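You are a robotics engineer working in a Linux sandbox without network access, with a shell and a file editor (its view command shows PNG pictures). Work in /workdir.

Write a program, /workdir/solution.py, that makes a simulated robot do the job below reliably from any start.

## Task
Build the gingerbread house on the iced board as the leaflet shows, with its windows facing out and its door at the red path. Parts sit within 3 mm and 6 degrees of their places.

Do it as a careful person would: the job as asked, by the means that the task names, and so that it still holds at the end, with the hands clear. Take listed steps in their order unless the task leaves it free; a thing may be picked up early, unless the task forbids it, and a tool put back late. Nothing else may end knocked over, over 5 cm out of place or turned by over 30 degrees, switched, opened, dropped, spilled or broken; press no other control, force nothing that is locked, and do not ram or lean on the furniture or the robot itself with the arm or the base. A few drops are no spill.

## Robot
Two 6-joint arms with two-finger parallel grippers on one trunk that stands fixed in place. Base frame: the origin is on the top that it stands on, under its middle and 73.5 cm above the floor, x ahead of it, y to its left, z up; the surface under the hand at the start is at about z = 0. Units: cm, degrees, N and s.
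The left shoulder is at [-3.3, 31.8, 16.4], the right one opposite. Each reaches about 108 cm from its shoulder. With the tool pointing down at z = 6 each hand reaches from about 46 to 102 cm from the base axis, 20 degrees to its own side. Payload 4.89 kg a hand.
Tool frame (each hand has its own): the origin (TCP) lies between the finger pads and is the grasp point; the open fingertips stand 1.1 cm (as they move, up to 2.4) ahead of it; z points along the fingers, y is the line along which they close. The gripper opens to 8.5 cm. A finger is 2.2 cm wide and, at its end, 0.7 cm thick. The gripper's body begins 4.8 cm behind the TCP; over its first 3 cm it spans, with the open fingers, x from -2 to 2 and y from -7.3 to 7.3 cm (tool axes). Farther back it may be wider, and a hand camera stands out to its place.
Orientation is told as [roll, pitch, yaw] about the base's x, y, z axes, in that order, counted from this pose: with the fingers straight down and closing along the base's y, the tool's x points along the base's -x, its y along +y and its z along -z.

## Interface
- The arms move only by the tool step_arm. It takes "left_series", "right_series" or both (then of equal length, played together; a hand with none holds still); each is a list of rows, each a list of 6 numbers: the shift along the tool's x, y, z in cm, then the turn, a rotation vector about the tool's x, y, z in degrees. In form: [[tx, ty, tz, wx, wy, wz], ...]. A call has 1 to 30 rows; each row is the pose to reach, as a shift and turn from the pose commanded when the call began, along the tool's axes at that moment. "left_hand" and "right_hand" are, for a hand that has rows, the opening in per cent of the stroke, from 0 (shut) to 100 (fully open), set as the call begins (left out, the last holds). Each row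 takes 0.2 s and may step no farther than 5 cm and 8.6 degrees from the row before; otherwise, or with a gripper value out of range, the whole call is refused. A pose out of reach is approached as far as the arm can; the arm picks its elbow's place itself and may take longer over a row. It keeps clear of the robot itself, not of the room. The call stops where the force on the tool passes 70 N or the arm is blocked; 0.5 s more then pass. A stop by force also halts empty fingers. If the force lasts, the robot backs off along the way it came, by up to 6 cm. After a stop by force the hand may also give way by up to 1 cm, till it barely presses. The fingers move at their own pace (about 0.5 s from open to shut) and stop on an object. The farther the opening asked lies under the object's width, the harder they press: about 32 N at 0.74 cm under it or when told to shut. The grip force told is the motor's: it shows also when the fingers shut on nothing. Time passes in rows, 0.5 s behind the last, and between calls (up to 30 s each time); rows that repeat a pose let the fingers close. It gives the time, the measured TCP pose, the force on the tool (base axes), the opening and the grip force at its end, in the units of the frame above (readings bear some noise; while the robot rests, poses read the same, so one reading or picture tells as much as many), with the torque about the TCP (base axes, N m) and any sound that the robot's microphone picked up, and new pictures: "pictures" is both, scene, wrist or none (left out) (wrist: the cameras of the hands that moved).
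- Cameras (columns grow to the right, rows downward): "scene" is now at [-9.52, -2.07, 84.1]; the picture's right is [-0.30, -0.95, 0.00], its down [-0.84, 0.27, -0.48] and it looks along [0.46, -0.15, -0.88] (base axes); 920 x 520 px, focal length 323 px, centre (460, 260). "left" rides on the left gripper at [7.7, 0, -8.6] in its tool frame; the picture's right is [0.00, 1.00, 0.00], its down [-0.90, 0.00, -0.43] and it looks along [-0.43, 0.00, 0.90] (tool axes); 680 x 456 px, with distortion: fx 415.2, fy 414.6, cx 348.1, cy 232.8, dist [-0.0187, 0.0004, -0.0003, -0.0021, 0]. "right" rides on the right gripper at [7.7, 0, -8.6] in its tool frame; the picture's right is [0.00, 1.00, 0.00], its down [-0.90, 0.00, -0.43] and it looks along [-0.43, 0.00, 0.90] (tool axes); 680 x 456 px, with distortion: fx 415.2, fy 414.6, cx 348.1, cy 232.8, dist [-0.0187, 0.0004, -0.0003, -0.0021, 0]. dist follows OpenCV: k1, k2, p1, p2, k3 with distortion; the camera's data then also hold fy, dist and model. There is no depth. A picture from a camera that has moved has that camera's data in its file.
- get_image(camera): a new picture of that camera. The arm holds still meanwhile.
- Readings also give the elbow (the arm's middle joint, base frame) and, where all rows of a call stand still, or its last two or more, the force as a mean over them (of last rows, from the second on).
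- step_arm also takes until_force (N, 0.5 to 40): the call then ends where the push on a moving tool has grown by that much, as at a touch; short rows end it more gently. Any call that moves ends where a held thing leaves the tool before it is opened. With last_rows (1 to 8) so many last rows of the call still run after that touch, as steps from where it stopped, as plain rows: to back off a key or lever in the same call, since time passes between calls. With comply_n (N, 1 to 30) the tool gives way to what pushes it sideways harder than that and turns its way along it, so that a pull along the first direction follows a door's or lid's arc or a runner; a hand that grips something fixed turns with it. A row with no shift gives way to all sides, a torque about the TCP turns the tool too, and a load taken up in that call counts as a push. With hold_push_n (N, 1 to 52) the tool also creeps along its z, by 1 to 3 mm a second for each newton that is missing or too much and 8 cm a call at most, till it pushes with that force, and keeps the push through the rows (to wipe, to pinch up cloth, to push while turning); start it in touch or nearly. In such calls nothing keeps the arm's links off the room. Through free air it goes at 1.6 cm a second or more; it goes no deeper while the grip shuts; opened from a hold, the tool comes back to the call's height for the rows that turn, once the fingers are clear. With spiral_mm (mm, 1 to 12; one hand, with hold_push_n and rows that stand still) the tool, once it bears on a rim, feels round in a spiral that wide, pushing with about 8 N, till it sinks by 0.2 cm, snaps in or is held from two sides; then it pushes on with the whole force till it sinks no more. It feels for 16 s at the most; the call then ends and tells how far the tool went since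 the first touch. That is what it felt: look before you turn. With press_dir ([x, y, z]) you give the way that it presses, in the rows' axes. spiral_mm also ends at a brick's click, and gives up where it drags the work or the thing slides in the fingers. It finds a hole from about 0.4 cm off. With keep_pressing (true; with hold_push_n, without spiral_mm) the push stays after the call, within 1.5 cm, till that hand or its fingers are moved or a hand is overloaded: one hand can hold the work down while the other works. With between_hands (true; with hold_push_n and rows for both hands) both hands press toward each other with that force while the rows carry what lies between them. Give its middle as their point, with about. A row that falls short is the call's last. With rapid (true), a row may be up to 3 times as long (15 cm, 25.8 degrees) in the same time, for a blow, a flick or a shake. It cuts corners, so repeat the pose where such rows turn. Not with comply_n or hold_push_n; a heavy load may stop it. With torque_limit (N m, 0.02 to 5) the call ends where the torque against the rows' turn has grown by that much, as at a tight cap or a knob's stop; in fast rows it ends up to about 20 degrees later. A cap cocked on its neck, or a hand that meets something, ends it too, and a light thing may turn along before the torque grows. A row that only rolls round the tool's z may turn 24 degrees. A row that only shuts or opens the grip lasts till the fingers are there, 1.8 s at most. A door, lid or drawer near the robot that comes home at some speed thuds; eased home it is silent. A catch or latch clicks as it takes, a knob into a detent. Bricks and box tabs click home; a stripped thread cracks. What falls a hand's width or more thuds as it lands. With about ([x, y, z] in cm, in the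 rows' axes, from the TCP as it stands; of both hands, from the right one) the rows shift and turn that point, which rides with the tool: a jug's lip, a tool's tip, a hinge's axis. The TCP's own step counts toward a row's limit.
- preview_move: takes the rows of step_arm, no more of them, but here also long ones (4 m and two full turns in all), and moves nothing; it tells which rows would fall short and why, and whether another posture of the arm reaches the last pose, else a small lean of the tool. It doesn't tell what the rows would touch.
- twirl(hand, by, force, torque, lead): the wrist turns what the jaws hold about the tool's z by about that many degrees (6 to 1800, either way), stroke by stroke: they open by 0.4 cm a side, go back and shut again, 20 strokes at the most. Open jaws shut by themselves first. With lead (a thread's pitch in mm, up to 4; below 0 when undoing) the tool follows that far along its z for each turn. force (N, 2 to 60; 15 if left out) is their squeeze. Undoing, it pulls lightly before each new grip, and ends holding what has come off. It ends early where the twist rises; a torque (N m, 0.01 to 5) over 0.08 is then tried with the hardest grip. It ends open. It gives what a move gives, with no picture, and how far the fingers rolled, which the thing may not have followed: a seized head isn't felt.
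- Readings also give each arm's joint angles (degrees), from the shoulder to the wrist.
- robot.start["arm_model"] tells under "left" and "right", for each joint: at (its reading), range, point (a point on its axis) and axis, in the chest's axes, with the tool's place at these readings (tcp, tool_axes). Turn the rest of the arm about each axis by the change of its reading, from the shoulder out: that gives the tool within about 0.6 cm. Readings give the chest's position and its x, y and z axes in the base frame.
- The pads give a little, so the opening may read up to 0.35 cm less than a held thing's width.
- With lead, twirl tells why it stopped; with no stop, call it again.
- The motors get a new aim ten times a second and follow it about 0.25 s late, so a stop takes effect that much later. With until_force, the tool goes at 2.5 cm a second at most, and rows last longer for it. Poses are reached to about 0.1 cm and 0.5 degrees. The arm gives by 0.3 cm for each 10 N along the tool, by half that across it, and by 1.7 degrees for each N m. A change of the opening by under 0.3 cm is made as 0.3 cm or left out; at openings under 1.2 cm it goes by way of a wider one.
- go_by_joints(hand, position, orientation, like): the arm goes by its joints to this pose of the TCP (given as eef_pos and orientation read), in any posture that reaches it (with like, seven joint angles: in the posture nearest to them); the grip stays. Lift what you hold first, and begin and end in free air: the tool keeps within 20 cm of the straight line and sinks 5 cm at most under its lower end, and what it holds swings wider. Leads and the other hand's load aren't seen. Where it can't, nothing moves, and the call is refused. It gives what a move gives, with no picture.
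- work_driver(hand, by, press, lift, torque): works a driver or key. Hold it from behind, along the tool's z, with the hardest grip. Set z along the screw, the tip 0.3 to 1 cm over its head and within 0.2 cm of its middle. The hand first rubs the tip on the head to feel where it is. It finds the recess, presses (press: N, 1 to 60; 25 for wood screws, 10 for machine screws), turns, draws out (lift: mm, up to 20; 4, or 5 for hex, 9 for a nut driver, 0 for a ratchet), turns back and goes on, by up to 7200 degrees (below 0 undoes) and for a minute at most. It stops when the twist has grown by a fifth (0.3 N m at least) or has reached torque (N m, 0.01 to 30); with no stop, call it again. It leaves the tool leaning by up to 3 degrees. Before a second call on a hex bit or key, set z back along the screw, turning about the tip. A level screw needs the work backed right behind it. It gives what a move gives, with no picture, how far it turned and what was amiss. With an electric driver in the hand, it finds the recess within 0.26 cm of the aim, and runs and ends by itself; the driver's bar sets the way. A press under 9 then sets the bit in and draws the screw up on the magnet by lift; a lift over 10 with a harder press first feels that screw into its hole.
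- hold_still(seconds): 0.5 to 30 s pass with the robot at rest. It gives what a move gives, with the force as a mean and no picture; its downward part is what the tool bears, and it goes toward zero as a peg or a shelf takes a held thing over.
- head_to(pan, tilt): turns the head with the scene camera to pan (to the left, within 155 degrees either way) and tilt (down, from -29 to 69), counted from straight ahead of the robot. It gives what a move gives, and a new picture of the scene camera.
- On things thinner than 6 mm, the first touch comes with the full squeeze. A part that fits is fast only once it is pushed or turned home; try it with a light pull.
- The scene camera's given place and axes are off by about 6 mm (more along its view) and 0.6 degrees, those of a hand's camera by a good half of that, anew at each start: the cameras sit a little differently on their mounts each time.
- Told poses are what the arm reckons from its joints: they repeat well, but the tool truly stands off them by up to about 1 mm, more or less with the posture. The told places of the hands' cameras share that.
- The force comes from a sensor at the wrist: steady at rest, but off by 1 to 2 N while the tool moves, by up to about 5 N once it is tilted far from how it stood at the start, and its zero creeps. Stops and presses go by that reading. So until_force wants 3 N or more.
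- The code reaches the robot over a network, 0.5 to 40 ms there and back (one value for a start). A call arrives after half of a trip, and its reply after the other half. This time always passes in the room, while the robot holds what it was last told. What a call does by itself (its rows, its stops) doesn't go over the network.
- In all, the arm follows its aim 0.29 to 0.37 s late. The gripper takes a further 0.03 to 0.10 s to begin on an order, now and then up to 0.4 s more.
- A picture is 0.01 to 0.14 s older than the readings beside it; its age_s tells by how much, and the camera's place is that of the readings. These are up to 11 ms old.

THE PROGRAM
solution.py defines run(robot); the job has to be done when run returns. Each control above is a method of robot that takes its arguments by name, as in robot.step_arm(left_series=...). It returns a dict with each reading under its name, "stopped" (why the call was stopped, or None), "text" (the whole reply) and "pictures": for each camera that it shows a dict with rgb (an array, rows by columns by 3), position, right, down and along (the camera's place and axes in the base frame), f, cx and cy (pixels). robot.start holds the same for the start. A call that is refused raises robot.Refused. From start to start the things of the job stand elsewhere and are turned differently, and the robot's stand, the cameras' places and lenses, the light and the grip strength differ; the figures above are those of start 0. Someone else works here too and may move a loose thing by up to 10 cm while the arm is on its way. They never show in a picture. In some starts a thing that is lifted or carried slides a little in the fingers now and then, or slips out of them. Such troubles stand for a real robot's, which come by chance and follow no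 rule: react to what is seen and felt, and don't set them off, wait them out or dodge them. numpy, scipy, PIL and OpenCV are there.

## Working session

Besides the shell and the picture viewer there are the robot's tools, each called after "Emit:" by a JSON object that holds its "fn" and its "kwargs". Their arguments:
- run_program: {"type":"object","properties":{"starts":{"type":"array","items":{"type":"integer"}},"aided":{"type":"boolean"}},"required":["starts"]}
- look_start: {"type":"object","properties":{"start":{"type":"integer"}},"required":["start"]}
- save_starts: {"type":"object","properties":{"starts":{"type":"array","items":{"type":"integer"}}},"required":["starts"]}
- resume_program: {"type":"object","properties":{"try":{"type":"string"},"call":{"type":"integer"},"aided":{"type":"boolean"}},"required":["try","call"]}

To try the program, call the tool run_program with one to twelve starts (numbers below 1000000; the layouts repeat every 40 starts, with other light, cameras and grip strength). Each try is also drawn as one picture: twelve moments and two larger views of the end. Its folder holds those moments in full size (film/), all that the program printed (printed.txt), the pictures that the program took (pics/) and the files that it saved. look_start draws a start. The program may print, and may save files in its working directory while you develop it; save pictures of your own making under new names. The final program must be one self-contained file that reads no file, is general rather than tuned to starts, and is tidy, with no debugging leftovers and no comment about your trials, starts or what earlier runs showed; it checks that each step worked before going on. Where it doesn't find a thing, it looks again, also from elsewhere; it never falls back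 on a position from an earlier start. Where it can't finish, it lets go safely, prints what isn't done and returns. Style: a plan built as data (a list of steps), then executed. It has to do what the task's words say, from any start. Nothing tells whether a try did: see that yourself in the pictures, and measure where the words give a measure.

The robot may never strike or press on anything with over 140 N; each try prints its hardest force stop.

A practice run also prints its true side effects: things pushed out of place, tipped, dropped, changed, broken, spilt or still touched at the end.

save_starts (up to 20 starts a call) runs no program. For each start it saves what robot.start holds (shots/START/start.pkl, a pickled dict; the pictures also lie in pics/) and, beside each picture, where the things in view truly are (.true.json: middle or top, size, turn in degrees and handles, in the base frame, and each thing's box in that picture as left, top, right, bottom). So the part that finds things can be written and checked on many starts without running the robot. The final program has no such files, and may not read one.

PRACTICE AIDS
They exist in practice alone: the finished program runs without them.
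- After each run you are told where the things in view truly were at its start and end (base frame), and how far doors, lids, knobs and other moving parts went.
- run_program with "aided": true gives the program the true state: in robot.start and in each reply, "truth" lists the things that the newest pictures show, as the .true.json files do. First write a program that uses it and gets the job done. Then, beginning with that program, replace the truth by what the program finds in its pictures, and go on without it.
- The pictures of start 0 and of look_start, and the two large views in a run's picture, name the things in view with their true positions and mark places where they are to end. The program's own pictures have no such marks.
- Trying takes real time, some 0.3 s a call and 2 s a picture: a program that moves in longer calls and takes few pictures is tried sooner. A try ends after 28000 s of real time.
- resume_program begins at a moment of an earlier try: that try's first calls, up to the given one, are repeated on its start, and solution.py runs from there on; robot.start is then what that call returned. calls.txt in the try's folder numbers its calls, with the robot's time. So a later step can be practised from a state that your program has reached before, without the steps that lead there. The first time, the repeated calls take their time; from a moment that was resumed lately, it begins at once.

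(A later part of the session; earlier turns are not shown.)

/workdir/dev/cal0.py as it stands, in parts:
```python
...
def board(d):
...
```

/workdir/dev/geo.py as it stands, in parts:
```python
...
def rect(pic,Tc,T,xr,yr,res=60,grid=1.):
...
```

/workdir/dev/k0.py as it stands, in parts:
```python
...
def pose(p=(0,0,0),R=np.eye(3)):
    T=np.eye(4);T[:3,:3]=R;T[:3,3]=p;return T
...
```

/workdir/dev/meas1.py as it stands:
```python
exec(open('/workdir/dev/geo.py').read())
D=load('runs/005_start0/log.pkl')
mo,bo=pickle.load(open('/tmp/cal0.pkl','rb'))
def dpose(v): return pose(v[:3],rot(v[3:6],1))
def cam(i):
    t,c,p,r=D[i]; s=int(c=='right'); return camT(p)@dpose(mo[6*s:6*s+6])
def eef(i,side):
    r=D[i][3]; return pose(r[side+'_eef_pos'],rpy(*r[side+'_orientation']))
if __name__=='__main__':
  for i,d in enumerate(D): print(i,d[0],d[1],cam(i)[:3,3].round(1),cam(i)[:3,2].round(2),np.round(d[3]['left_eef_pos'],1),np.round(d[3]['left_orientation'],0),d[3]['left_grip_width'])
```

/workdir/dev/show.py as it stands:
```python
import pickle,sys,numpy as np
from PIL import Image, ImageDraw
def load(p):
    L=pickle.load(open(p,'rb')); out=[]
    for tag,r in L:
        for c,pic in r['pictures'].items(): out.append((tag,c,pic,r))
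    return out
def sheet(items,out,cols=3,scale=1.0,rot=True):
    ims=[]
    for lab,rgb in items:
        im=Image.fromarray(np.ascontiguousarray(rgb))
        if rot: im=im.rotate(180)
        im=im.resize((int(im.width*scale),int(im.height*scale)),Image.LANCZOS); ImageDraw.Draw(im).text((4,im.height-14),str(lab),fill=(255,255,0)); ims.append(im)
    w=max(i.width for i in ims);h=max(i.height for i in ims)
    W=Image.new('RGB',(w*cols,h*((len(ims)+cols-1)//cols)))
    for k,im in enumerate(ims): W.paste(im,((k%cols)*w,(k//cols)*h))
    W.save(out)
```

View /tmp/a.png

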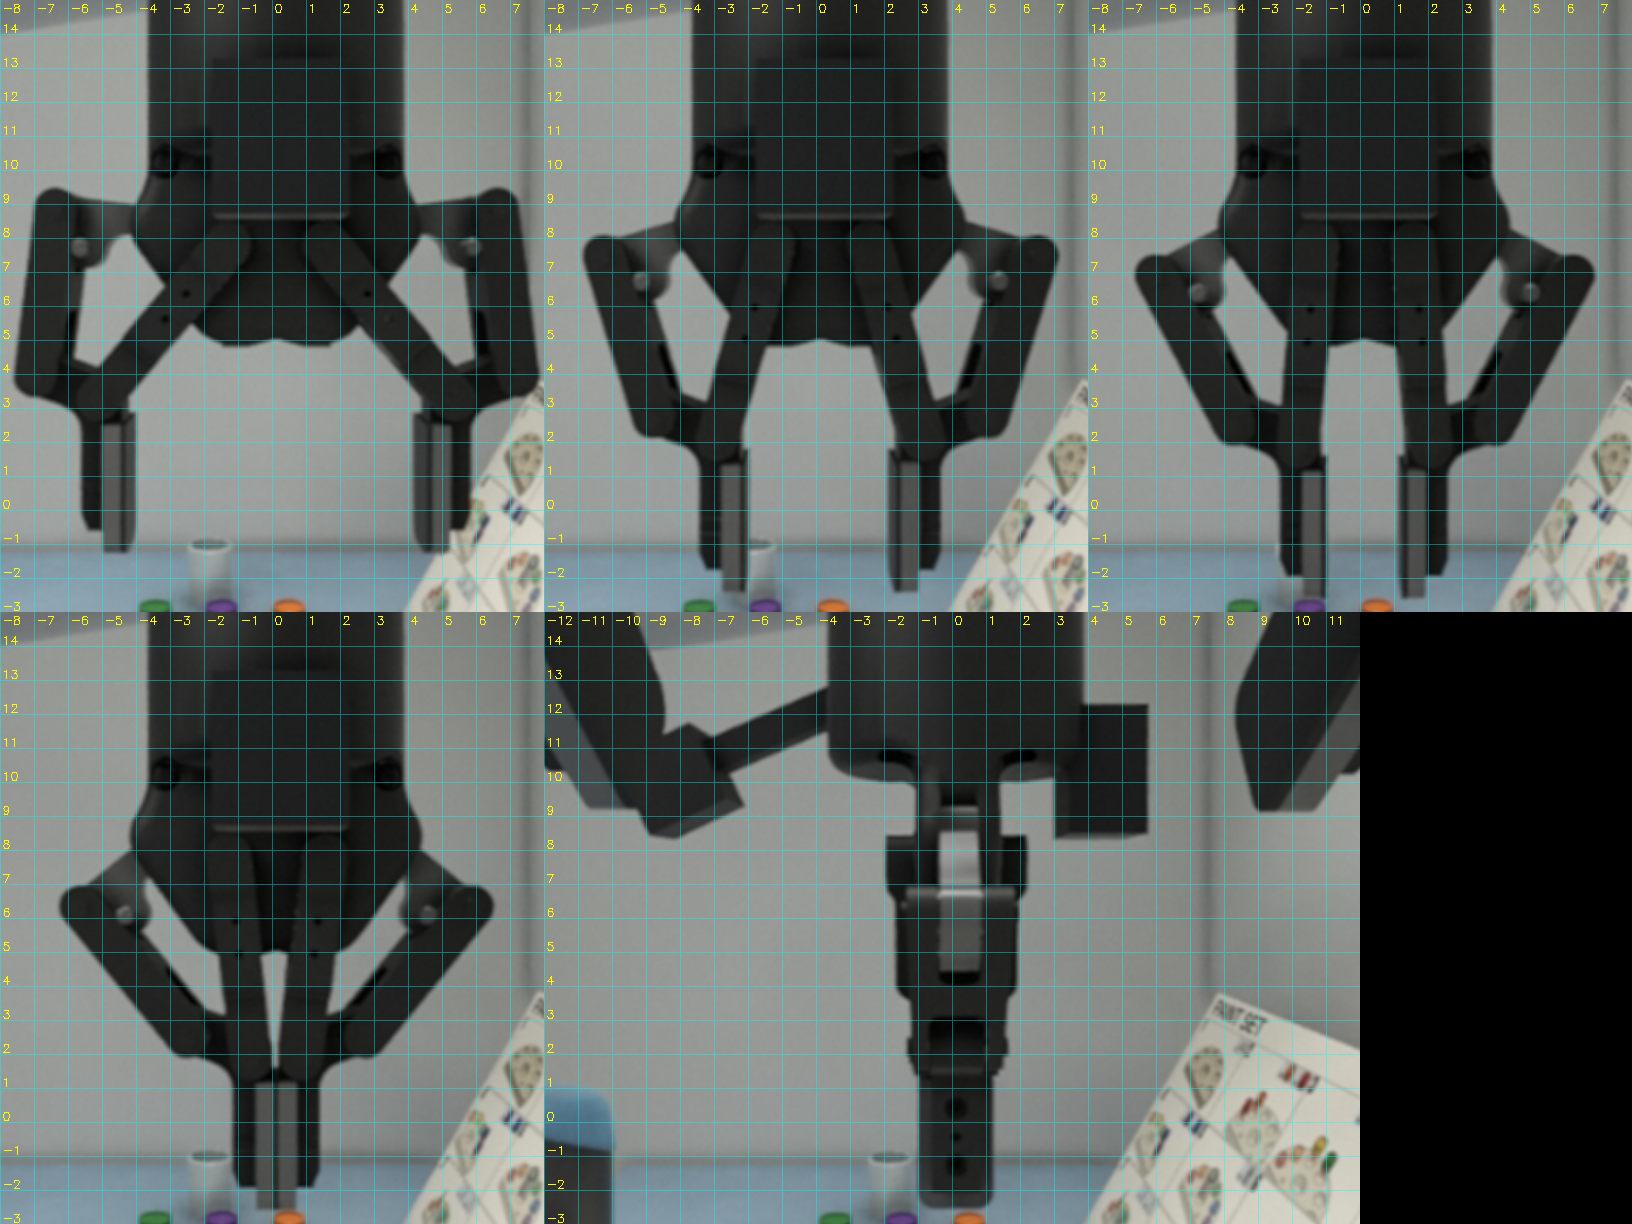

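View /tmp/b.png

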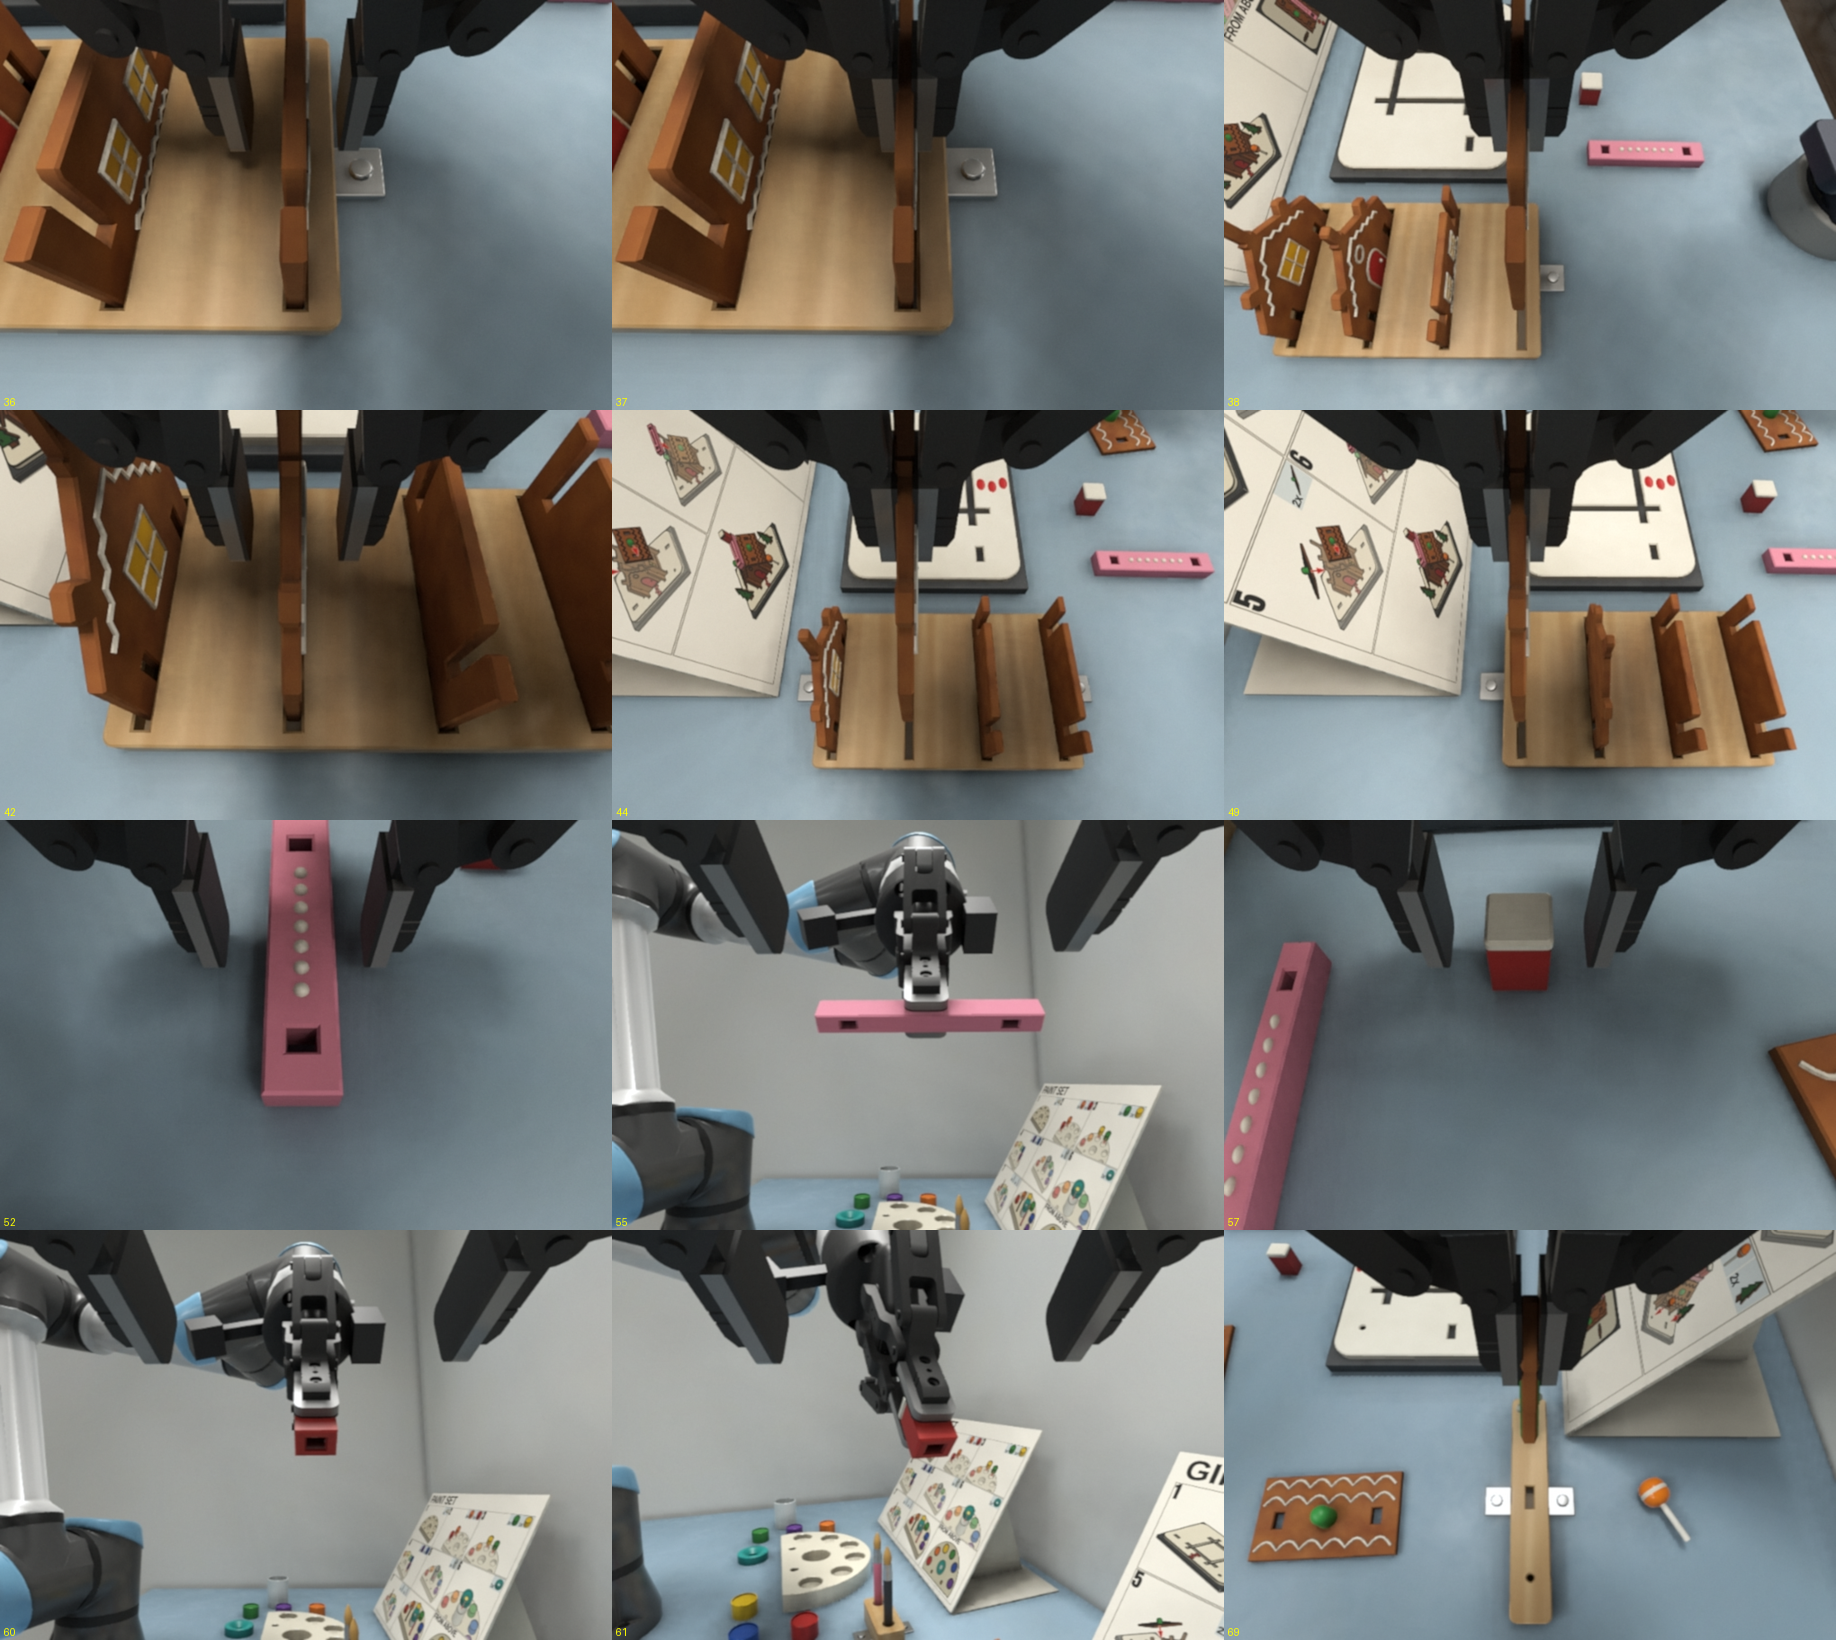

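```bash
cd /workdir; cat > /tmp/r.py <<'E'
exec(open('/workdir/dev/meas1.py').read().split("if __name__")[0])
def R_(i,p,z,xr,yr,res): return rect(D[i][2],cam(i),pose([*p,z]),xr,yr,res)
a=[R_(38,(37.5,6.5),1.6,(-12,12),(-9,9),36),R_(19,(37.5,6.5),1.6,(-12,12),(-9,9),36)]
b=[R_(69,(48.5,-40.5),1.6,(-6,6),(-11,11),36),R_(33,(48.5,-40.5),1.6,(-6,6),(-11,11),36),R_(35,(48.5,-40.5),1.6,(-6,6),(-11,11),36),R_(35,(48.5,-40.5),0,(-6,6),(-11,11),36)]
Image.fromarray(np.vstack([np.hstack(a),np.hstack(b)])).save('/tmp/a.png')
items=[]
for s in ('006_start1','006_start10','006_start15','007_start27'):
    L=load(f'runs/{s}/log.pkl'); print(s,[(d[0],d[1]) for d in L][:6],len(L))
    items+=[(s+d[0],d[2]['rgb']) for d in L[:3]]
sheet(items,'/tmp/b.png',3,.7,False)
E
python3 /tmp/r.py
```

```text
006_start1 [('scene', 'scene'), ('survey', 'left'), ('survey', 'left'), ('survey', 'left')] 4
006_start10 [('scene', 'scene'), ('survey', 'left'), ('survey', 'left'), ('survey', 'left')] 4
006_start15 [('scene', 'scene'), ('survey', 'left'), ('survey', 'left')] 3
007_start27 [('scene', 'scene'), ('survey', 'left'), ('wafer', 'left'), ('wafer', 'left'), ('wafer', 'left'), ('wafer', 'left')] 6
```

View /tmp/a.png

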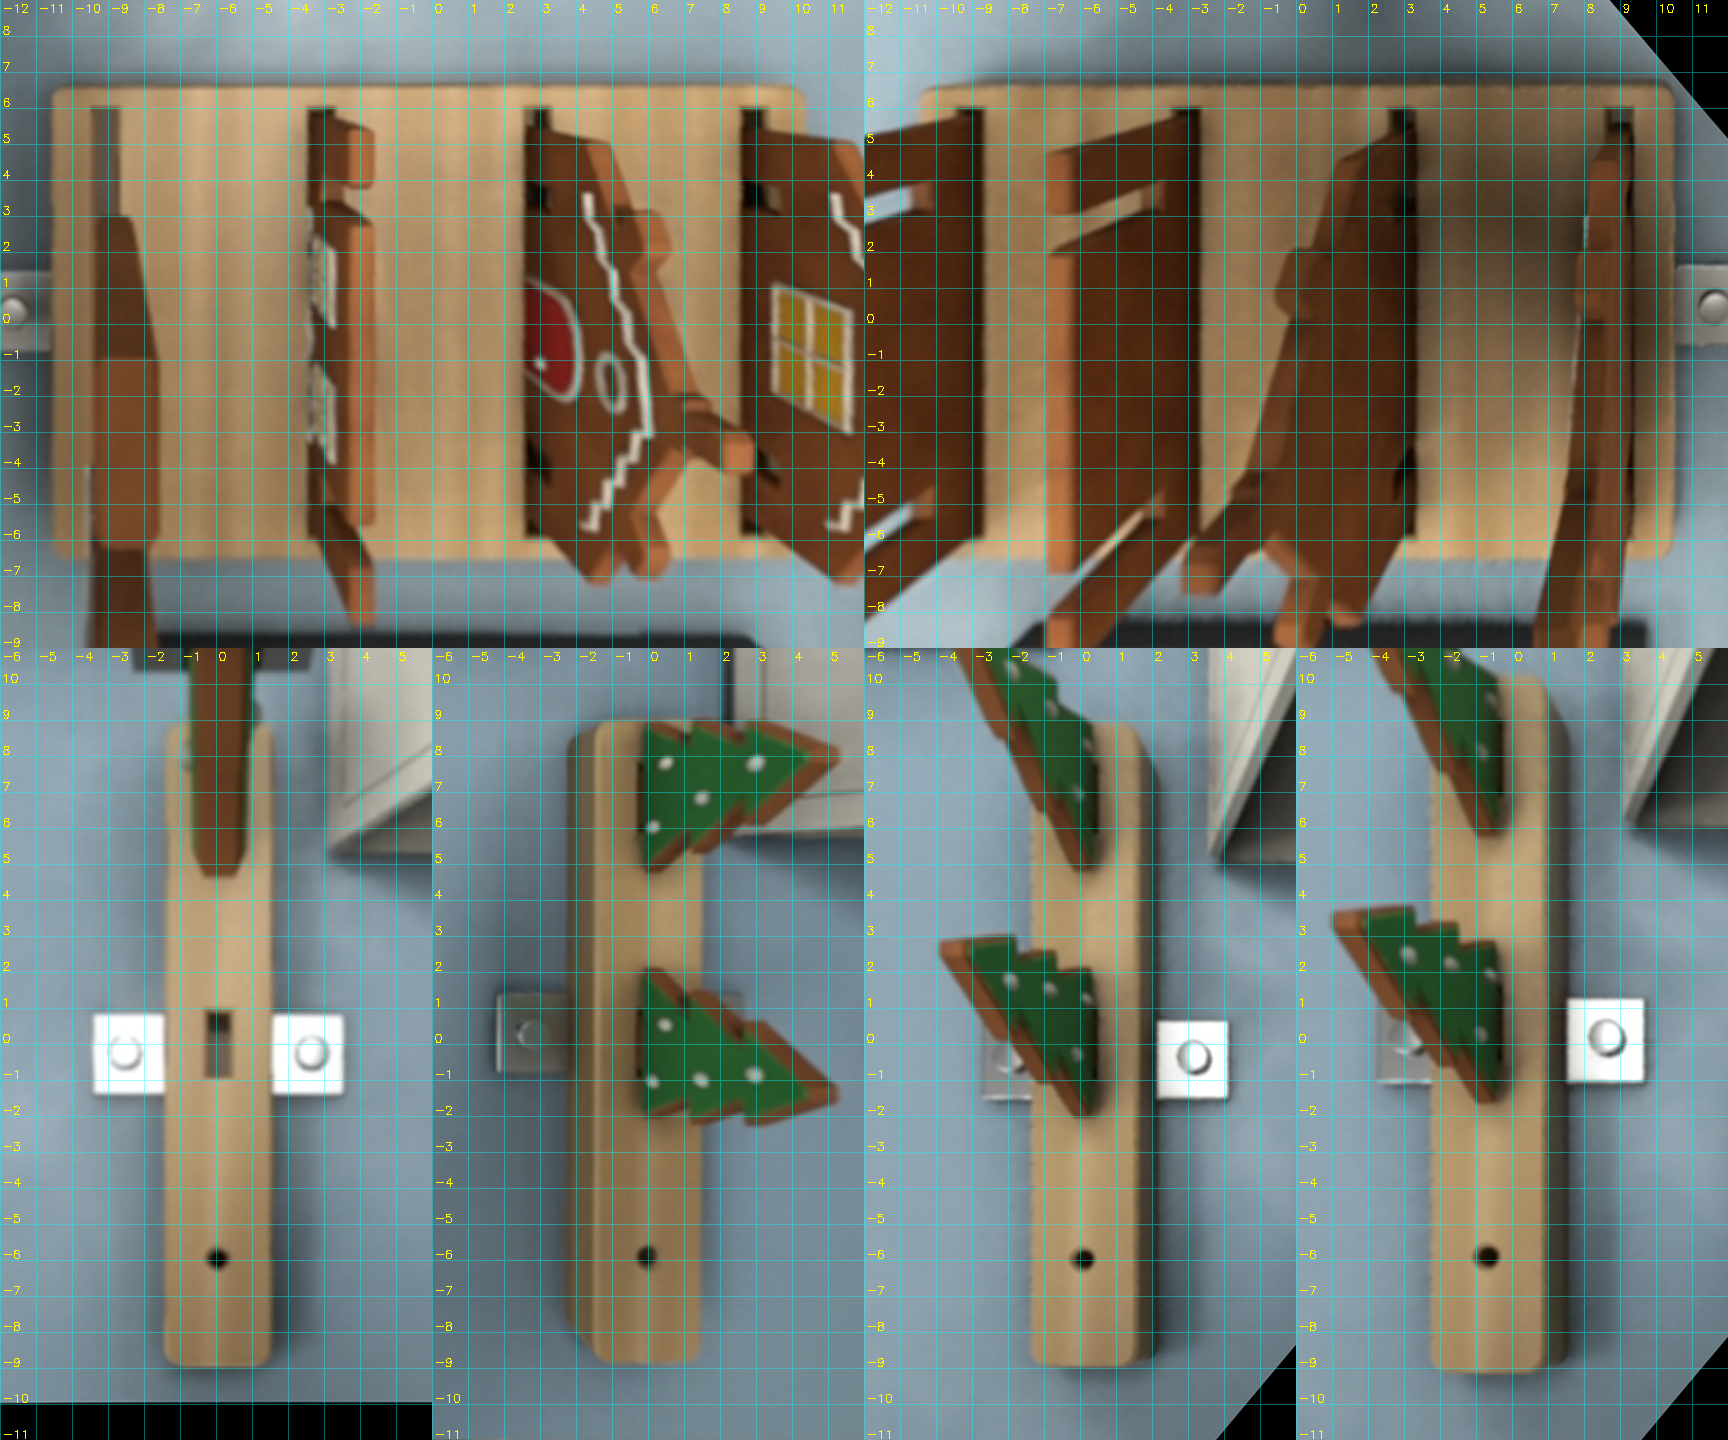

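View /tmp/b.png

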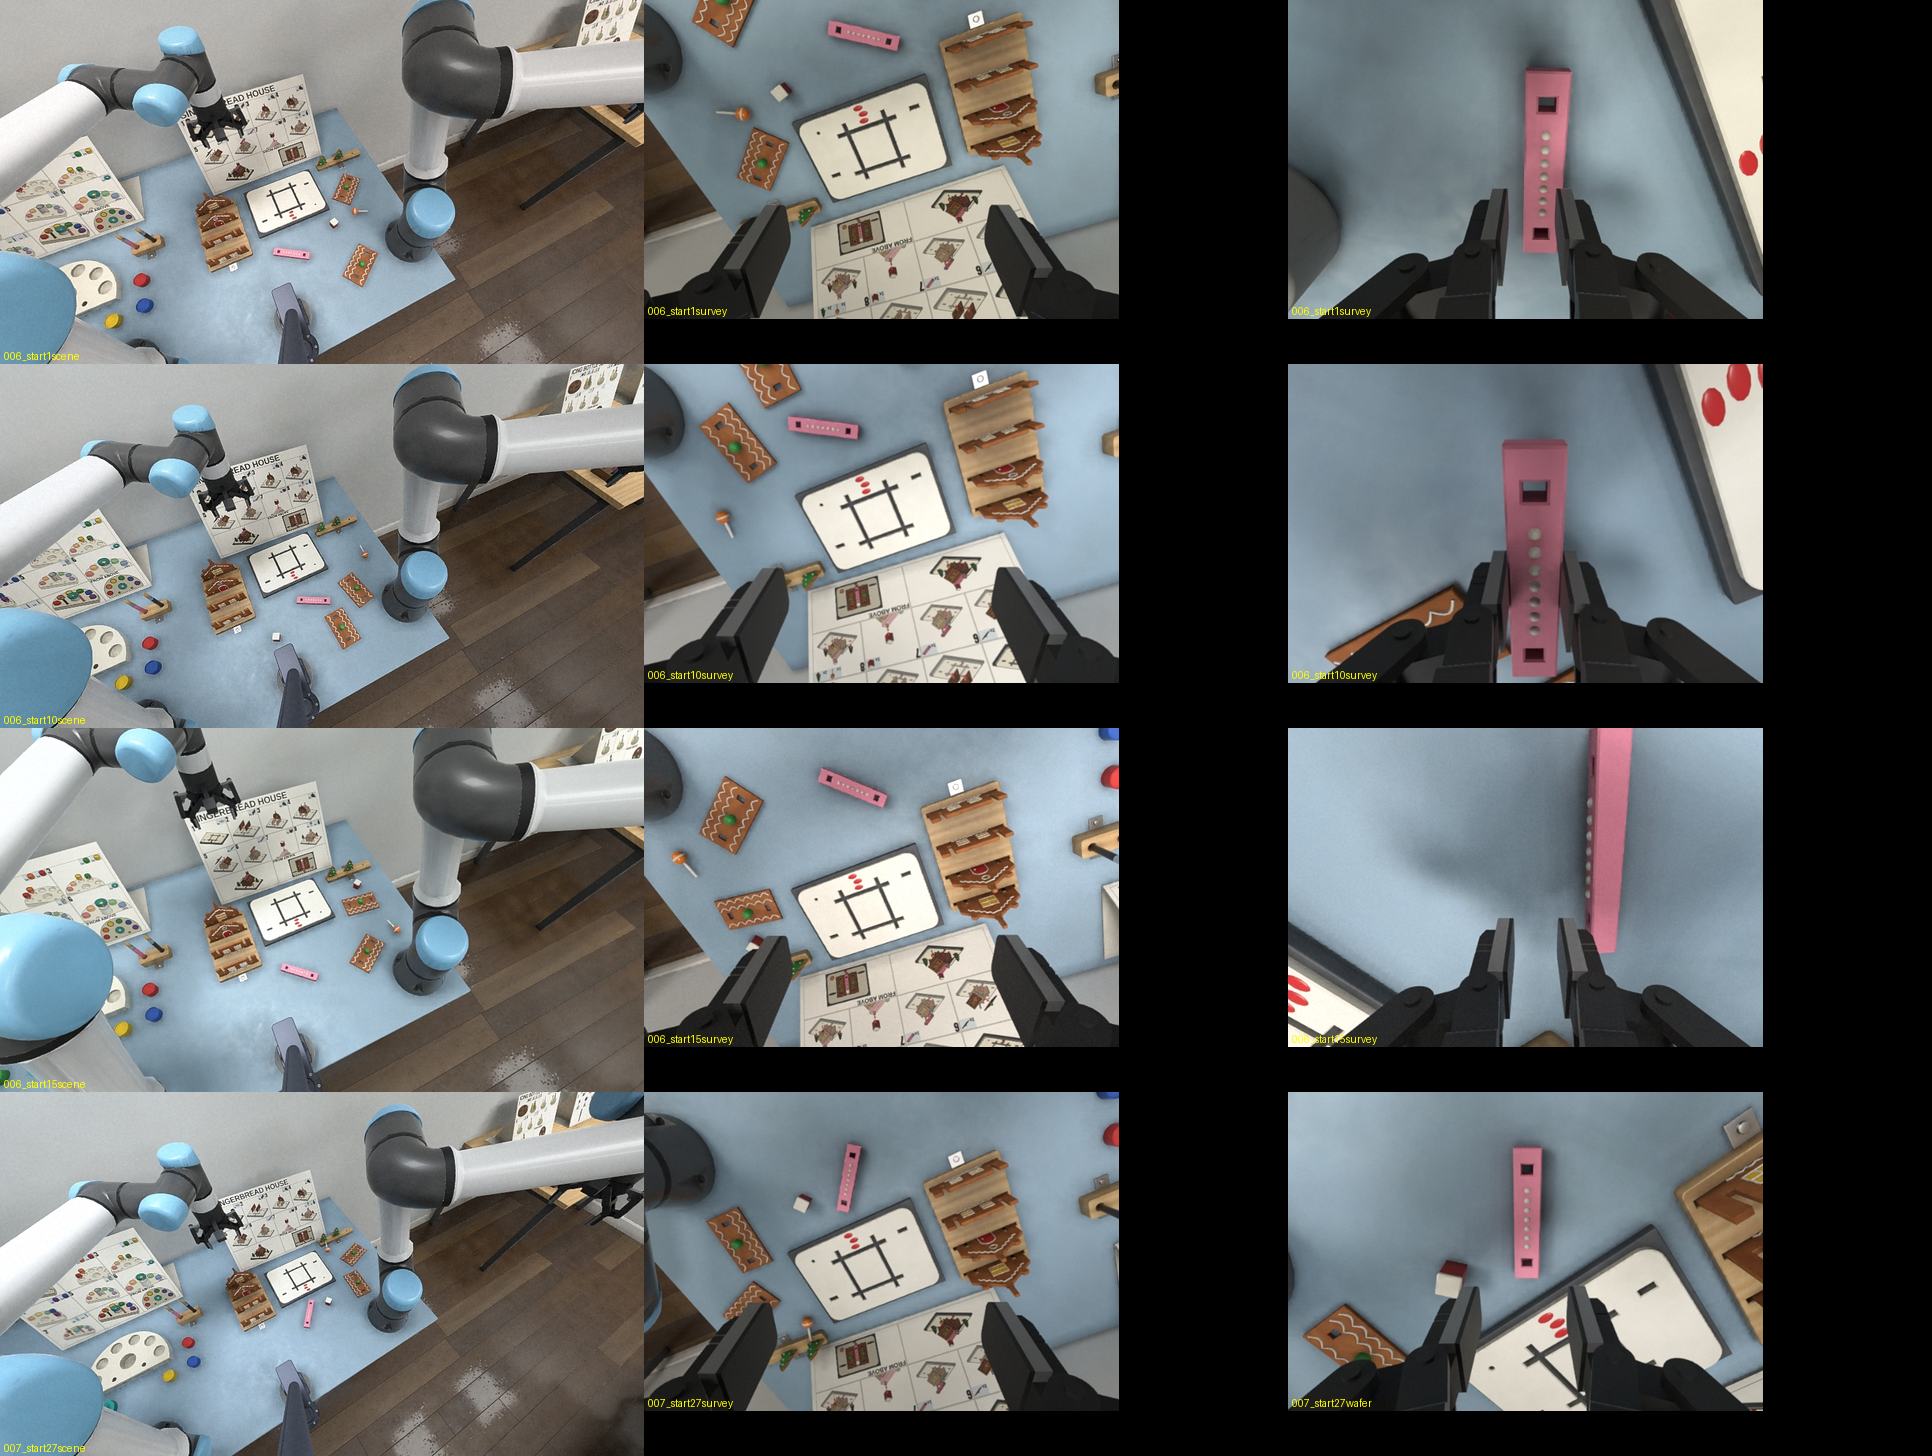

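```bash
mkdir -p /workdir/src; cd /workdir; cat > src/a_geometry.py <<'E'
"""Builds the gingerbread house on the iced board. Units: cm, degrees, N, s."""
from dataclasses import dataclass, field
from itertools import product

import cv2
import numpy as np
from scipy.ndimage import map_coordinates, uniform_filter1d
from scipy.spatial.transform import Rotation

# ------------------------------------------------------------------ geometry

X, Y, Z = np.eye(3)
DOWN = np.diag([-1.0, 1.0, -1.0])   # the tool's axes at orientation [0, 0, 0]


class Setback(Exception):
    """Something did not work out; the step may be tried again."""


def pose(place=(0, 0, 0), axes=np.eye(3)):
    frame = np.eye(4)
    frame[:3, :3], frame[:3, 3] = axes, place
    return frame


def shift(x=0.0, y=0.0, z=0.0):
    return pose((x, y, z))


def turn(axis, degrees=1.0):
    return pose(axes=cv2.Rodrigues(np.radians(degrees) * np.asarray(axis, float))[0])


def inverse(frame):
    return pose(-frame[:3, :3].T @ frame[:3, 3], frame[:3, :3].T)


def apply(frame, points):
    return np.asarray(points, float) @ frame[:3, :3].T + frame[:3, 3]


def from_row(row):
    """The pose that a shift and a rotation vector stand for."""
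    return shift(*row[:3]) @ turn(row[3:6])


def to_row(frame):
    return np.r_[frame[:3, 3], Rotation.from_matrix(frame[:3, :3]).as_rotvec(degrees=True)]


def apart(first, second):
    """The distance and the angle between two poses."""
    row = to_row(inverse(first) @ second)
    return np.linalg.norm(row[:3]), np.linalg.norm(row[3:])


def heading(frame):
    return np.degrees(np.arctan2(frame[1, 0], frame[0, 0]))


def unit(vectors):
    return vectors / np.maximum(np.linalg.norm(vectors, axis=-1, keepdims=True), 1e-12)


def rectangle(half_x, half_y, x=0.0, y=0.0):
    return np.array([[-1, -1], [1, -1], [1, 1], [-1, 1]]) * [half_x, half_y] + [x, y]


def ellipse(half_x, half_y, x=0.0, y=0.0, corners=16):
    angles = np.arange(corners) * 2 * np.pi / corners
    scale = 2 / (1 + np.cos(np.pi / corners))
    return np.c_[np.cos(angles), np.sin(angles)] * [half_x, half_y] * scale + [x, y]


def rounded(half_x, half_y, radius, steps=6):
    angles = np.radians([90 * (quarter + i / steps) for quarter in range(4) for i in range(steps + 1)])
    middles = np.repeat([[1, 1], [-1, 1], [-1, -1], [1, -1]], steps + 1, axis=0)
    return middles * [half_x - radius, half_y - radius] + radius * np.c_[np.cos(angles), np.sin(angles)]


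def mirrored(half):
    """An outline from its half at x >= 0."""
    return np.array(list(half) + [(-x, y) for x, y in reversed(half) if x > 0])


class Prism:
    """An outline, with any holes, drawn out along the z axis of a frame."""

    def __init__(self, colour, loops, low, high, frame=np.eye(4), sharp=True):
        self.colour, self.low, self.high, self.frame, self.sharp = colour, low, high, frame, sharp
        self.first = np.vstack(loops)
        self.side = np.vstack([np.roll(loop, -1, axis=0) - loop for loop in loops])
        least, most = np.r_[self.first.min(0), low], np.r_[self.first.max(0), high]
        self.middle, self.radius = (least + most) / 2, np.linalg.norm(most - least) / 2

    def hit(self, eye, rays):
        """How far each ray goes till it meets the solid."""
        caps = (np.array([[self.low], [self.high]]) - eye[2]) / (rays[:, 2] + 1e-12)
        near, far = np.maximum(caps.min(0), 0), caps.max(0)
        across = np.c_[rays[:, 1] + 1e-9, -rays[:, 0]]
        offset, slant = self.first - eye[:2], across @ -self.side.T + 1e-15
        share = across @ offset.T / slant
        reach = (offset[:, 0] * self.side[:, 1] - offset[:, 1] * self.side[:, 0]) / slant
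        crossing = (share >= 0) & (share < 1) & (reach > near[:, None])
        way = np.where(crossing.sum(1) % 2, near, np.where(crossing, reach, np.inf).min(1))
        return np.where(way <= far, way, np.inf)

    def edges(self, eye, spacing):
        """Points on the solid's edges, and the edges' directions there."""
        flat = np.c_[self.side, np.zeros(len(self.side))]
        foot, head = (np.c_[self.first, np.full(len(flat), z)] for z in (self.low, self.high))
        starts, spans = np.vstack([foot, head, foot]), np.vstack([flat, flat, head - foot])
        counts = np.ceil(np.linalg.norm(spans, axis=1) / spacing).astype(int)
        shares = np.concatenate([(np.arange(count) + 0.5) / count for count in counts])
        spans = np.repeat(spans, counts, axis=0)
        return np.repeat(starts, counts, axis=0) + shares[:, None] * spans, unit(spans)


class Ball:
    def __init__(self, colour, radius, place=(0, 0, 0), sharp=True):
        self.colour, self.radius, self.sharp = colour, radius, sharp
        self.frame, self.middle = pose(place), np.zeros(3)

    def hit(self, eye, rays):
        nearest = -rays @ eye
        room = self.radius ** 2 - eye @ eye + nearest ** 2
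        return np.where(room > 0, nearest - np.sqrt(np.abs(room)), np.inf)

    def edges(self, eye, spacing):
        """Points on the ball's rim as the eye sees it, and the rim's directions there."""
        toward, lean = unit(eye), self.radius / np.linalg.norm(eye)
        side = unit(np.cross(toward, [0.3, 0.5, 0.8]))
        angles = np.arange(0, 2 * np.pi, spacing / self.radius)[:, None]
        outward = np.cos(angles) * side + np.sin(angles) * np.cross(toward, side)
        return self.radius * (outward * np.sqrt(1 - lean ** 2) + toward * lean), np.cross(toward, outward)
E
cat > src/b_kit.py <<'E'


# ------------------------------------------------------------------- the kit

# Each colour's brightness, redness and blueness: logarithms, counted from the table's.
COLOURS = {
    "table": (0, 0, 0), "white": (0.35, 0.2, -0.2), "dark": (-1.1, 0.1, -0.05),
    "brown": (-0.7, 0.75, -0.65), "wood": (-0.1, 0.42, -0.5), "pink": (-0.3, 0.7, 0.05),
    "red": (-1.3, 1.4, -0.05), "green": (-0.5, -0.55, -0.7), "orange": (-0.3, 0.8, -1.4),
    "yellow": (-0.3, 0.4, -1.5),
}
COLOUR = {name: index for index, name in enumerate(COLOURS)}

UPRIGHT = turn(X, 90)               # stands an outline on its foot, its face toward -y
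SLOPE = 40.0                        # of the roof
APEX = 5.0 + 5.4 * np.tan(np.radians(SLOPE))
FLOOR = 1.2                         # height of the grooves' floor
TAB = 4.08                          # from a gable's apex to the middle of its tabs
KNOB = -0.31                        # from a roof's middle to its holes and knob, toward the eave
STICK = 4.3                         # from the lollipop's middle to its tip


@dataclass(eq=False)
class Shape:
    """What a thing looks like, and the room that it takes."""
    solids: list
    key: str                        # the colour to seek it by
    spot: tuple                     # the middle of that colour
    blocks: list                    # (low corner, high corner, frame) of boxes that hold it
    period: float = 360             # it looks the same after this turn about z


def block(half_x, half_y, low, high, x=0.0, y=0.0, frame=np.eye(4)):
    return np.array([x - half_x, y - half_y, low]), np.array([x + half_x, y + half_y, high]), frame


def plate(colour, loops, half=0.3, sharp=True):
    return Prism(colour, loops, -half, half, UPRIGHT, sharp)


def icing(colour, outline, height=0.04):
    """A picture on the face of an upright plate."""
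    return Prism(colour, [outline], 0.3, 0.3 + height, UPRIGHT, sharp=False)


def window(half, x, z):
    return [icing("white", rectangle(half, half, x, z), 0.06),
            icing("yellow", rectangle(half - 0.17, half - 0.17, x, z), 0.07)]


def ribbon(points, half):
    points = np.asarray(points, float)
    along = unit(np.gradient(points, axis=0))
    return np.vstack([points + along[:, ::-1] * [half, -half], (points - along[:, ::-1] * [half, -half])[::-1]])


def slope_frame(side):
    """On a gable's slope at its tab: x down the slope, z out of it."""
    return turn(Z, 90 - 90 * side) @ shift(z=APEX) @ turn(Y, SLOPE) @ shift(x=TAB)


def wall_shape():
    outline = mirrored([(5.8, 0), (5.8, 6), (4.5, 6), (4.35, 5.7), (4.35, 2.77), (3.65, 2.77),
                        (3.65, 5.7), (3.5, 6)])
    solids = [plate("brown", [outline]), icing("white", rectangle(3.25, 0.15, 0, 1.3), 0.1),
              *window(0.97, -1.7, 3.25), *window(0.97, 1.7, 3.25)]
    return Shape(solids, "brown", (0, 0, 3), [block(5.8, 0.3, 0, 6)])


def gable_shape(height, front):
    tab = apply(slope_frame(1), [(0.6, 0, 0), (0.6, 0, 0.75), (0.37, 0, 1), (-0.37, 0, 1),
                                 (-0.6, 0, 0.75), (-0.6, 0, 0)])[:, ::2]
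    outline = mirrored([(3.1, 0), (3.25, 0.35), (3.25, 2.8), (3.95, 2.8), (3.95, 0.35), (4.1, 0), (5.4, 0),
                        (5.4, 5), *map(tuple, tab), (0.3, APEX - 0.25), (0.3, height - 0.2), (0.15, height)])
    trim = icing("white", ribbon([(-4.1, 5), (0, 8.5), (4.1, 5)], 0.2), 0.1)
    blocks = [block(5.4, 0.3, 0, 5), block(0.3, 0.3, 5, height)]
    for side in (1, -1):
        blocks += [block(3.5, 0.3, -4, 0, -0.55, frame=slope_frame(side)),
                   block(0.6, 0.3, 0, 1, frame=slope_frame(side))]
    return Shape([plate("brown", [outline]), trim, *front], "brown", (0, 0, 4), blocks)


def roof_shape():
    holes = [rectangle(0.68, 0.41, KNOB, y) for y in (-4, 4)]
    along = np.linspace(-5.45, 5.45, 25)
    wave = 0.7 * np.abs(np.sin(along * np.pi / 1.817))
    solids = [Prism("brown", [rectangle(3.4, 5.78), *holes], 0, 0.6),
              Prism("green", [ellipse(0.78, 0.78, KNOB, corners=10)], 0.6, 1.6, sharp=False),
              Ball("green", 0.74, (KNOB, 0, 1.5), sharp=False)]
    solids += [Prism("white", [ribbon(np.c_[x + wave, along], 0.09)], 0.6, 0.74, sharp=False)
               for x in (-2.66, 0.94, 2.34)]
    return Shape(solids, "green", (KNOB, 0, 1.5), [block(3.4, 5.8, 0, 0.6), block(0.8, 0.8, 0.6, 2.2, KNOB)])


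def wafer_shape():
    solids = [Prism("pink", [rectangle(1.1, 5.6), rectangle(0.4, 0.4, 0, 4), rectangle(0.4, 0.4, 0, -4)], 0, 1.5)]
    solids += [Ball("white", 0.22, (0, 0.8 * i, 1.5), sharp=False) for i in range(-3, 4)]
    return Shape(solids, "pink", (0, 0, 1), [block(1.1, 5.6, 0, 1.5)], 180)


def chimney_shape():
    solids = [Prism("red", [rectangle(1, 1)], 0, 2.6), Prism("white", [rounded(1.03, 1.03, 0.2, 2)], 2.6, 2.95)]
    return Shape(solids, "red", (0, 0, 1.2), [block(1, 1, 0, 3)], 90)


def tree_shape():
    crown = [(2.1, 1.35), (1.05, 3.15), (1.65, 3.15), (0.62, 4.8), (1.2, 4.8), (0, 6.6)]
    needles = mirrored([(0.92 * x, 3.4 + 0.95 * (z - 3.4)) for x, z in crown])
    solids = [plate("brown", [mirrored([(0.8, 0), (0.8, 1.35), *crown])]), plate("green", [needles], 0.33, False)]
    return Shape(solids, "green", (0, 0, 3.3), [block(2.1, 0.3, 1.35, 3.5), block(1.3, 0.3, 0, 6.6)], 180)


def lollipop_shape():
    solids = [Ball("orange", 1.1), Prism("white", [ellipse(1.1, 1.1)], -0.17, 0.17, sharp=False),
              Prism("white", [ellipse(0.22, 0.22, corners=10)], -STICK, -1)]
    return Shape(solids, "orange", (0, 0, 0), [block(0.9, 0.9, -1, 1), block(0.25, 0.25, -STICK, -1)])


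def board_shape():
    half = 0.37
    quarter = [(3.6 - half, 4 + half), (3.6 - half, 5.845), (3.6 + half, 5.845), (3.6 + half, 4 + half),
               (5.5, 4 + half), (5.5, 4 - half), (3.6 + half, 4 - half)]
    grooves = mirrored(quarter + [(x, -y) for x, y in reversed(quarter)])
    holes = [grooves, rectangle(3.6 - half, 4 - half), rectangle(0.855, half, -9, -4.5),
             rectangle(0.855, half, 9, 3), ellipse(0.26, 0.26, 8.5, -5.8, 8)]
    solids = [Prism("dark", [rectangle(12.5, 9)], 0, FLOOR, sharp=False),
              Prism("white", [rounded(11.8, 8.3, 2), *holes], FLOOR, 2)]
    solids += [Prism("red", [ellipse(0.81, 0.455, x, y)], 2, 2.06)
               for x, y in ((0, -5.2), (-0.3, -6.4), (0.2, -7.6))]
    return Shape(solids, "red", (0, -6.4, 2), [block(12.5, 9, 0, 2)])


def leaflet_shape():
    lean = shift(y=-9.65) @ turn(X, -27)
    solids = [Prism("white", [rectangle(21, 0.15, 0, 0.15)], 0, 29.7, lean)]
    blocks = [block(21, 0.3, 0, 29.7, y=0.3, frame=lean), block(21, 9.65, 0, 0.4),
              block(21, 5, 0, 18, y=4.65), block(21, 7, 0, 9, y=2.65)]
    return Shape(solids, "white", tuple(apply(lean, (0, 0, 14))), blocks)


def rack_shape(outline, holes, contents, key, spot):
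    """A wooden rack as it looks with its parts in it."""
    solids = [Prism("wood", [outline, *holes], 0.4, 1.6), Prism("wood", [outline], 0, 0.4)]
    for shape, place in contents:
        for solid in shape.solids:
            solids.append(copy(solid))
            solids[-1].frame = place @ solid.frame
    return Shape(solids, key, spot, [block(*outline.max(0), 0, 1.6)])


WALL, ROOF, WAFER, CHIMNEY = wall_shape(), roof_shape(), wafer_shape(), chimney_shape()
TREE, LOLLIPOP, BOARD, LEAFLET = tree_shape(), lollipop_shape(), board_shape(), leaflet_shape()
ARCH = mirrored([(1, 0), (1, 0.68), (0.85, 0.85), (0.5, 0.97), (0, 1)])
DOOR_GABLE = gable_shape(11.0, [icing("white", ARCH * [1.42, 3.9] + [0, 0.85], 0.06),
                                icing("red", ARCH * [1.22, 3.72] + [0, 0.85], 0.07),
                                icing("white", ellipse(0.6, 0.6, 0, 6.3, 8), 0.06)])
WINDOW_GABLE = gable_shape(12.3, window(1.5, 0, 4.15))
PLATE_SLOTS = [(shape, shift(0, y, 0.4)) for shape, y in zip((WALL, WALL, DOOR_GABLE, WINDOW_GABLE), (-9, -3, 3, 9))]
TREE_SLOTS = [(TREE, shift(x, 0, 0.4)) for x in (0, -6.8)]
PLATE_RACK = rack_shape(rounded(6.6, 10.5, 0.5, 2), [rectangle(6, 0.4, 0, y) for y in (-9, -3, 3, 9)],
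                        PLATE_SLOTS, "brown", (0, 1, 4))
TREE_RACK = rack_shape(rounded(8.9, 1.5, 0.5, 2), [rectangle(0.9, 0.37, x) for x in (0, -6.8)],
                       TREE_SLOTS, "green", (0, 0, 3.7))


def finger_solids(width):
    """The fingers as the hand's camera sees them, drawn a little large."""
    tip, pad = fingertip(width) + 0.25, width / 2
    outline = np.array([(pad - 0.05, tip), (pad + 1, tip), (pad + 1.7, tip - 0.6), (pad + 1.7, tip - 4),
                        (pad + 3.8, tip - 4.2), (8, -8), (pad - 0.05, -8)])
    knuckle = np.array([(pad + 0.1, tip - 4), (pad + 3.8, tip - 4.2), (8, -8), (0, -8), (0, -5),
                        (min(pad, 1.5), -5)])
    sideways = pose(axes=np.c_[Y, Z, X])
    return [Prism(None, [loop * [side, 1]], -half, half, sideways)
            for side in (1, -1) for loop, half in ((outline, 1.3), (knuckle, 2.0))]


def fingertip(width):
    """How far the fingertips stand ahead of the TCP at this opening."""
    return np.interp(width, [0, 2.1, 4.2, 6.4, 8.5], [2.45, 2.45, 2.25, 1.85, 1.15])
E
sed -i 's/^from dataclasses import dataclass, field/from copy import copy\nfrom dataclasses import dataclass, field/' src/a_geometry.py
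cat > dev/lib.py <<'E'
import sys,glob,json,pickle,time,os
for f in sorted(glob.glob('/workdir/src/*.py')): exec(compile(open(f).read(),f,'exec'))
from PIL import Image, ImageDraw
sys.path.insert(0,'/workdir/dev')
from show import load, sheet
np.set_printoptions(precision=3,suppress=True,linewidth=170)
SH={'iced stone board':BOARD,'gingerbread wall':WALL,'door gable':DOOR_GABLE,'window gable':WINDOW_GABLE,'gingerbread roof':ROOF,'pink ridge wafer':WAFER,'red chimney':CHIMNEY,'biscuit tree':TREE,'orange lollipop':LOLLIPOP,'gingerbread leaflet':LEAFLET}
def things(t): return t['things'] if isinstance(t,dict) else t
def start_truth(s):
    out={}
    for f in glob.glob(f'/workdir/shots/{s}/pics/*.true.json'):
        for t in things(json.load(open(f))): out[(t['name'],tuple(t['centre']))]=t
    return list(out.values())
E
python3 -c "
exec(open('/workdir/dev/lib.py').read())
for s in (0,10,27):
  print([t for t in start_truth(s) if 'lolli' in t['name']])
L=load('runs/007_start27/log.pkl'); print(L[0][3].keys()); print({k:(v if k!='rgb' else v.shape) for k,v in L[1][2].items()}); print({k:(v if k!='rgb' else v.shape) for k,v in L[0][2].items()})
"
```

```text
[{'name': 'orange lollipop', 'centre': [59.3, -41.4, 1.2], 'size': [2.2, 2.2, 5.4], 'yaw': -156.0, 'tilt': 95, 'foot_top_z': [-0.5, 2.9], 'box': [-4, 310, 40, 340]}]
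[]
[{'name': 'orange lollipop', 'centre': [45.1, -38.4, 1.5], 'size': [2.2, 2.2, 5.4], 'yaw': -108.0, 'tilt': 100, 'foot_top_z': [-0.1, 3.0]}]
dict_keys(['stopped', 'text', 'clock', 'left_eef_pos', 'left_orientation', 'left_contact_force', 'left_moment', 'left_grip_width', 'left_finger_force', 'left_joint angles', 'left_elbow', 'right_eef_pos', 'right_orientation', 'right_contact_force', 'right_moment', 'right_grip_width', 'right_finger_force', 'right_joint angles', 'right_elbow', 'chest position', 'chest axes', 'head pan, tilt', 'truth', 'pictures'])
{'position': array([15.11, -6.77, 50.64]), 'right': array([ 0.421,  0.907, -0.001]), 'down': array([ 0.819, -0.38 ,  0.431]), 'along': array([ 0.39 , -0.182, -0.902]), 'f': 415.2, 'cx': 348.1, 'cy': 232.8, 'fy': 414.6, 'dist': array([-0.019,  0.   , -0.   , -0.002,  0.   ]), 'model': 'radial', 'age_s': 0.035, 'rgb': (456, 680, 3)}
{'position': array([-9.76, -3.59, 84.5 ]), 'right': array([-0.499, -0.867,  0.   ]), 'down': array([-0.735,  0.423, -0.53 ]), 'along': array([ 0.459, -0.264, -0.848]), 'f': 329.1, 'cx': 460.0, 'cy': 260.0, 'age_s': 0.044, 'rgb': (520, 920, 3)}
```

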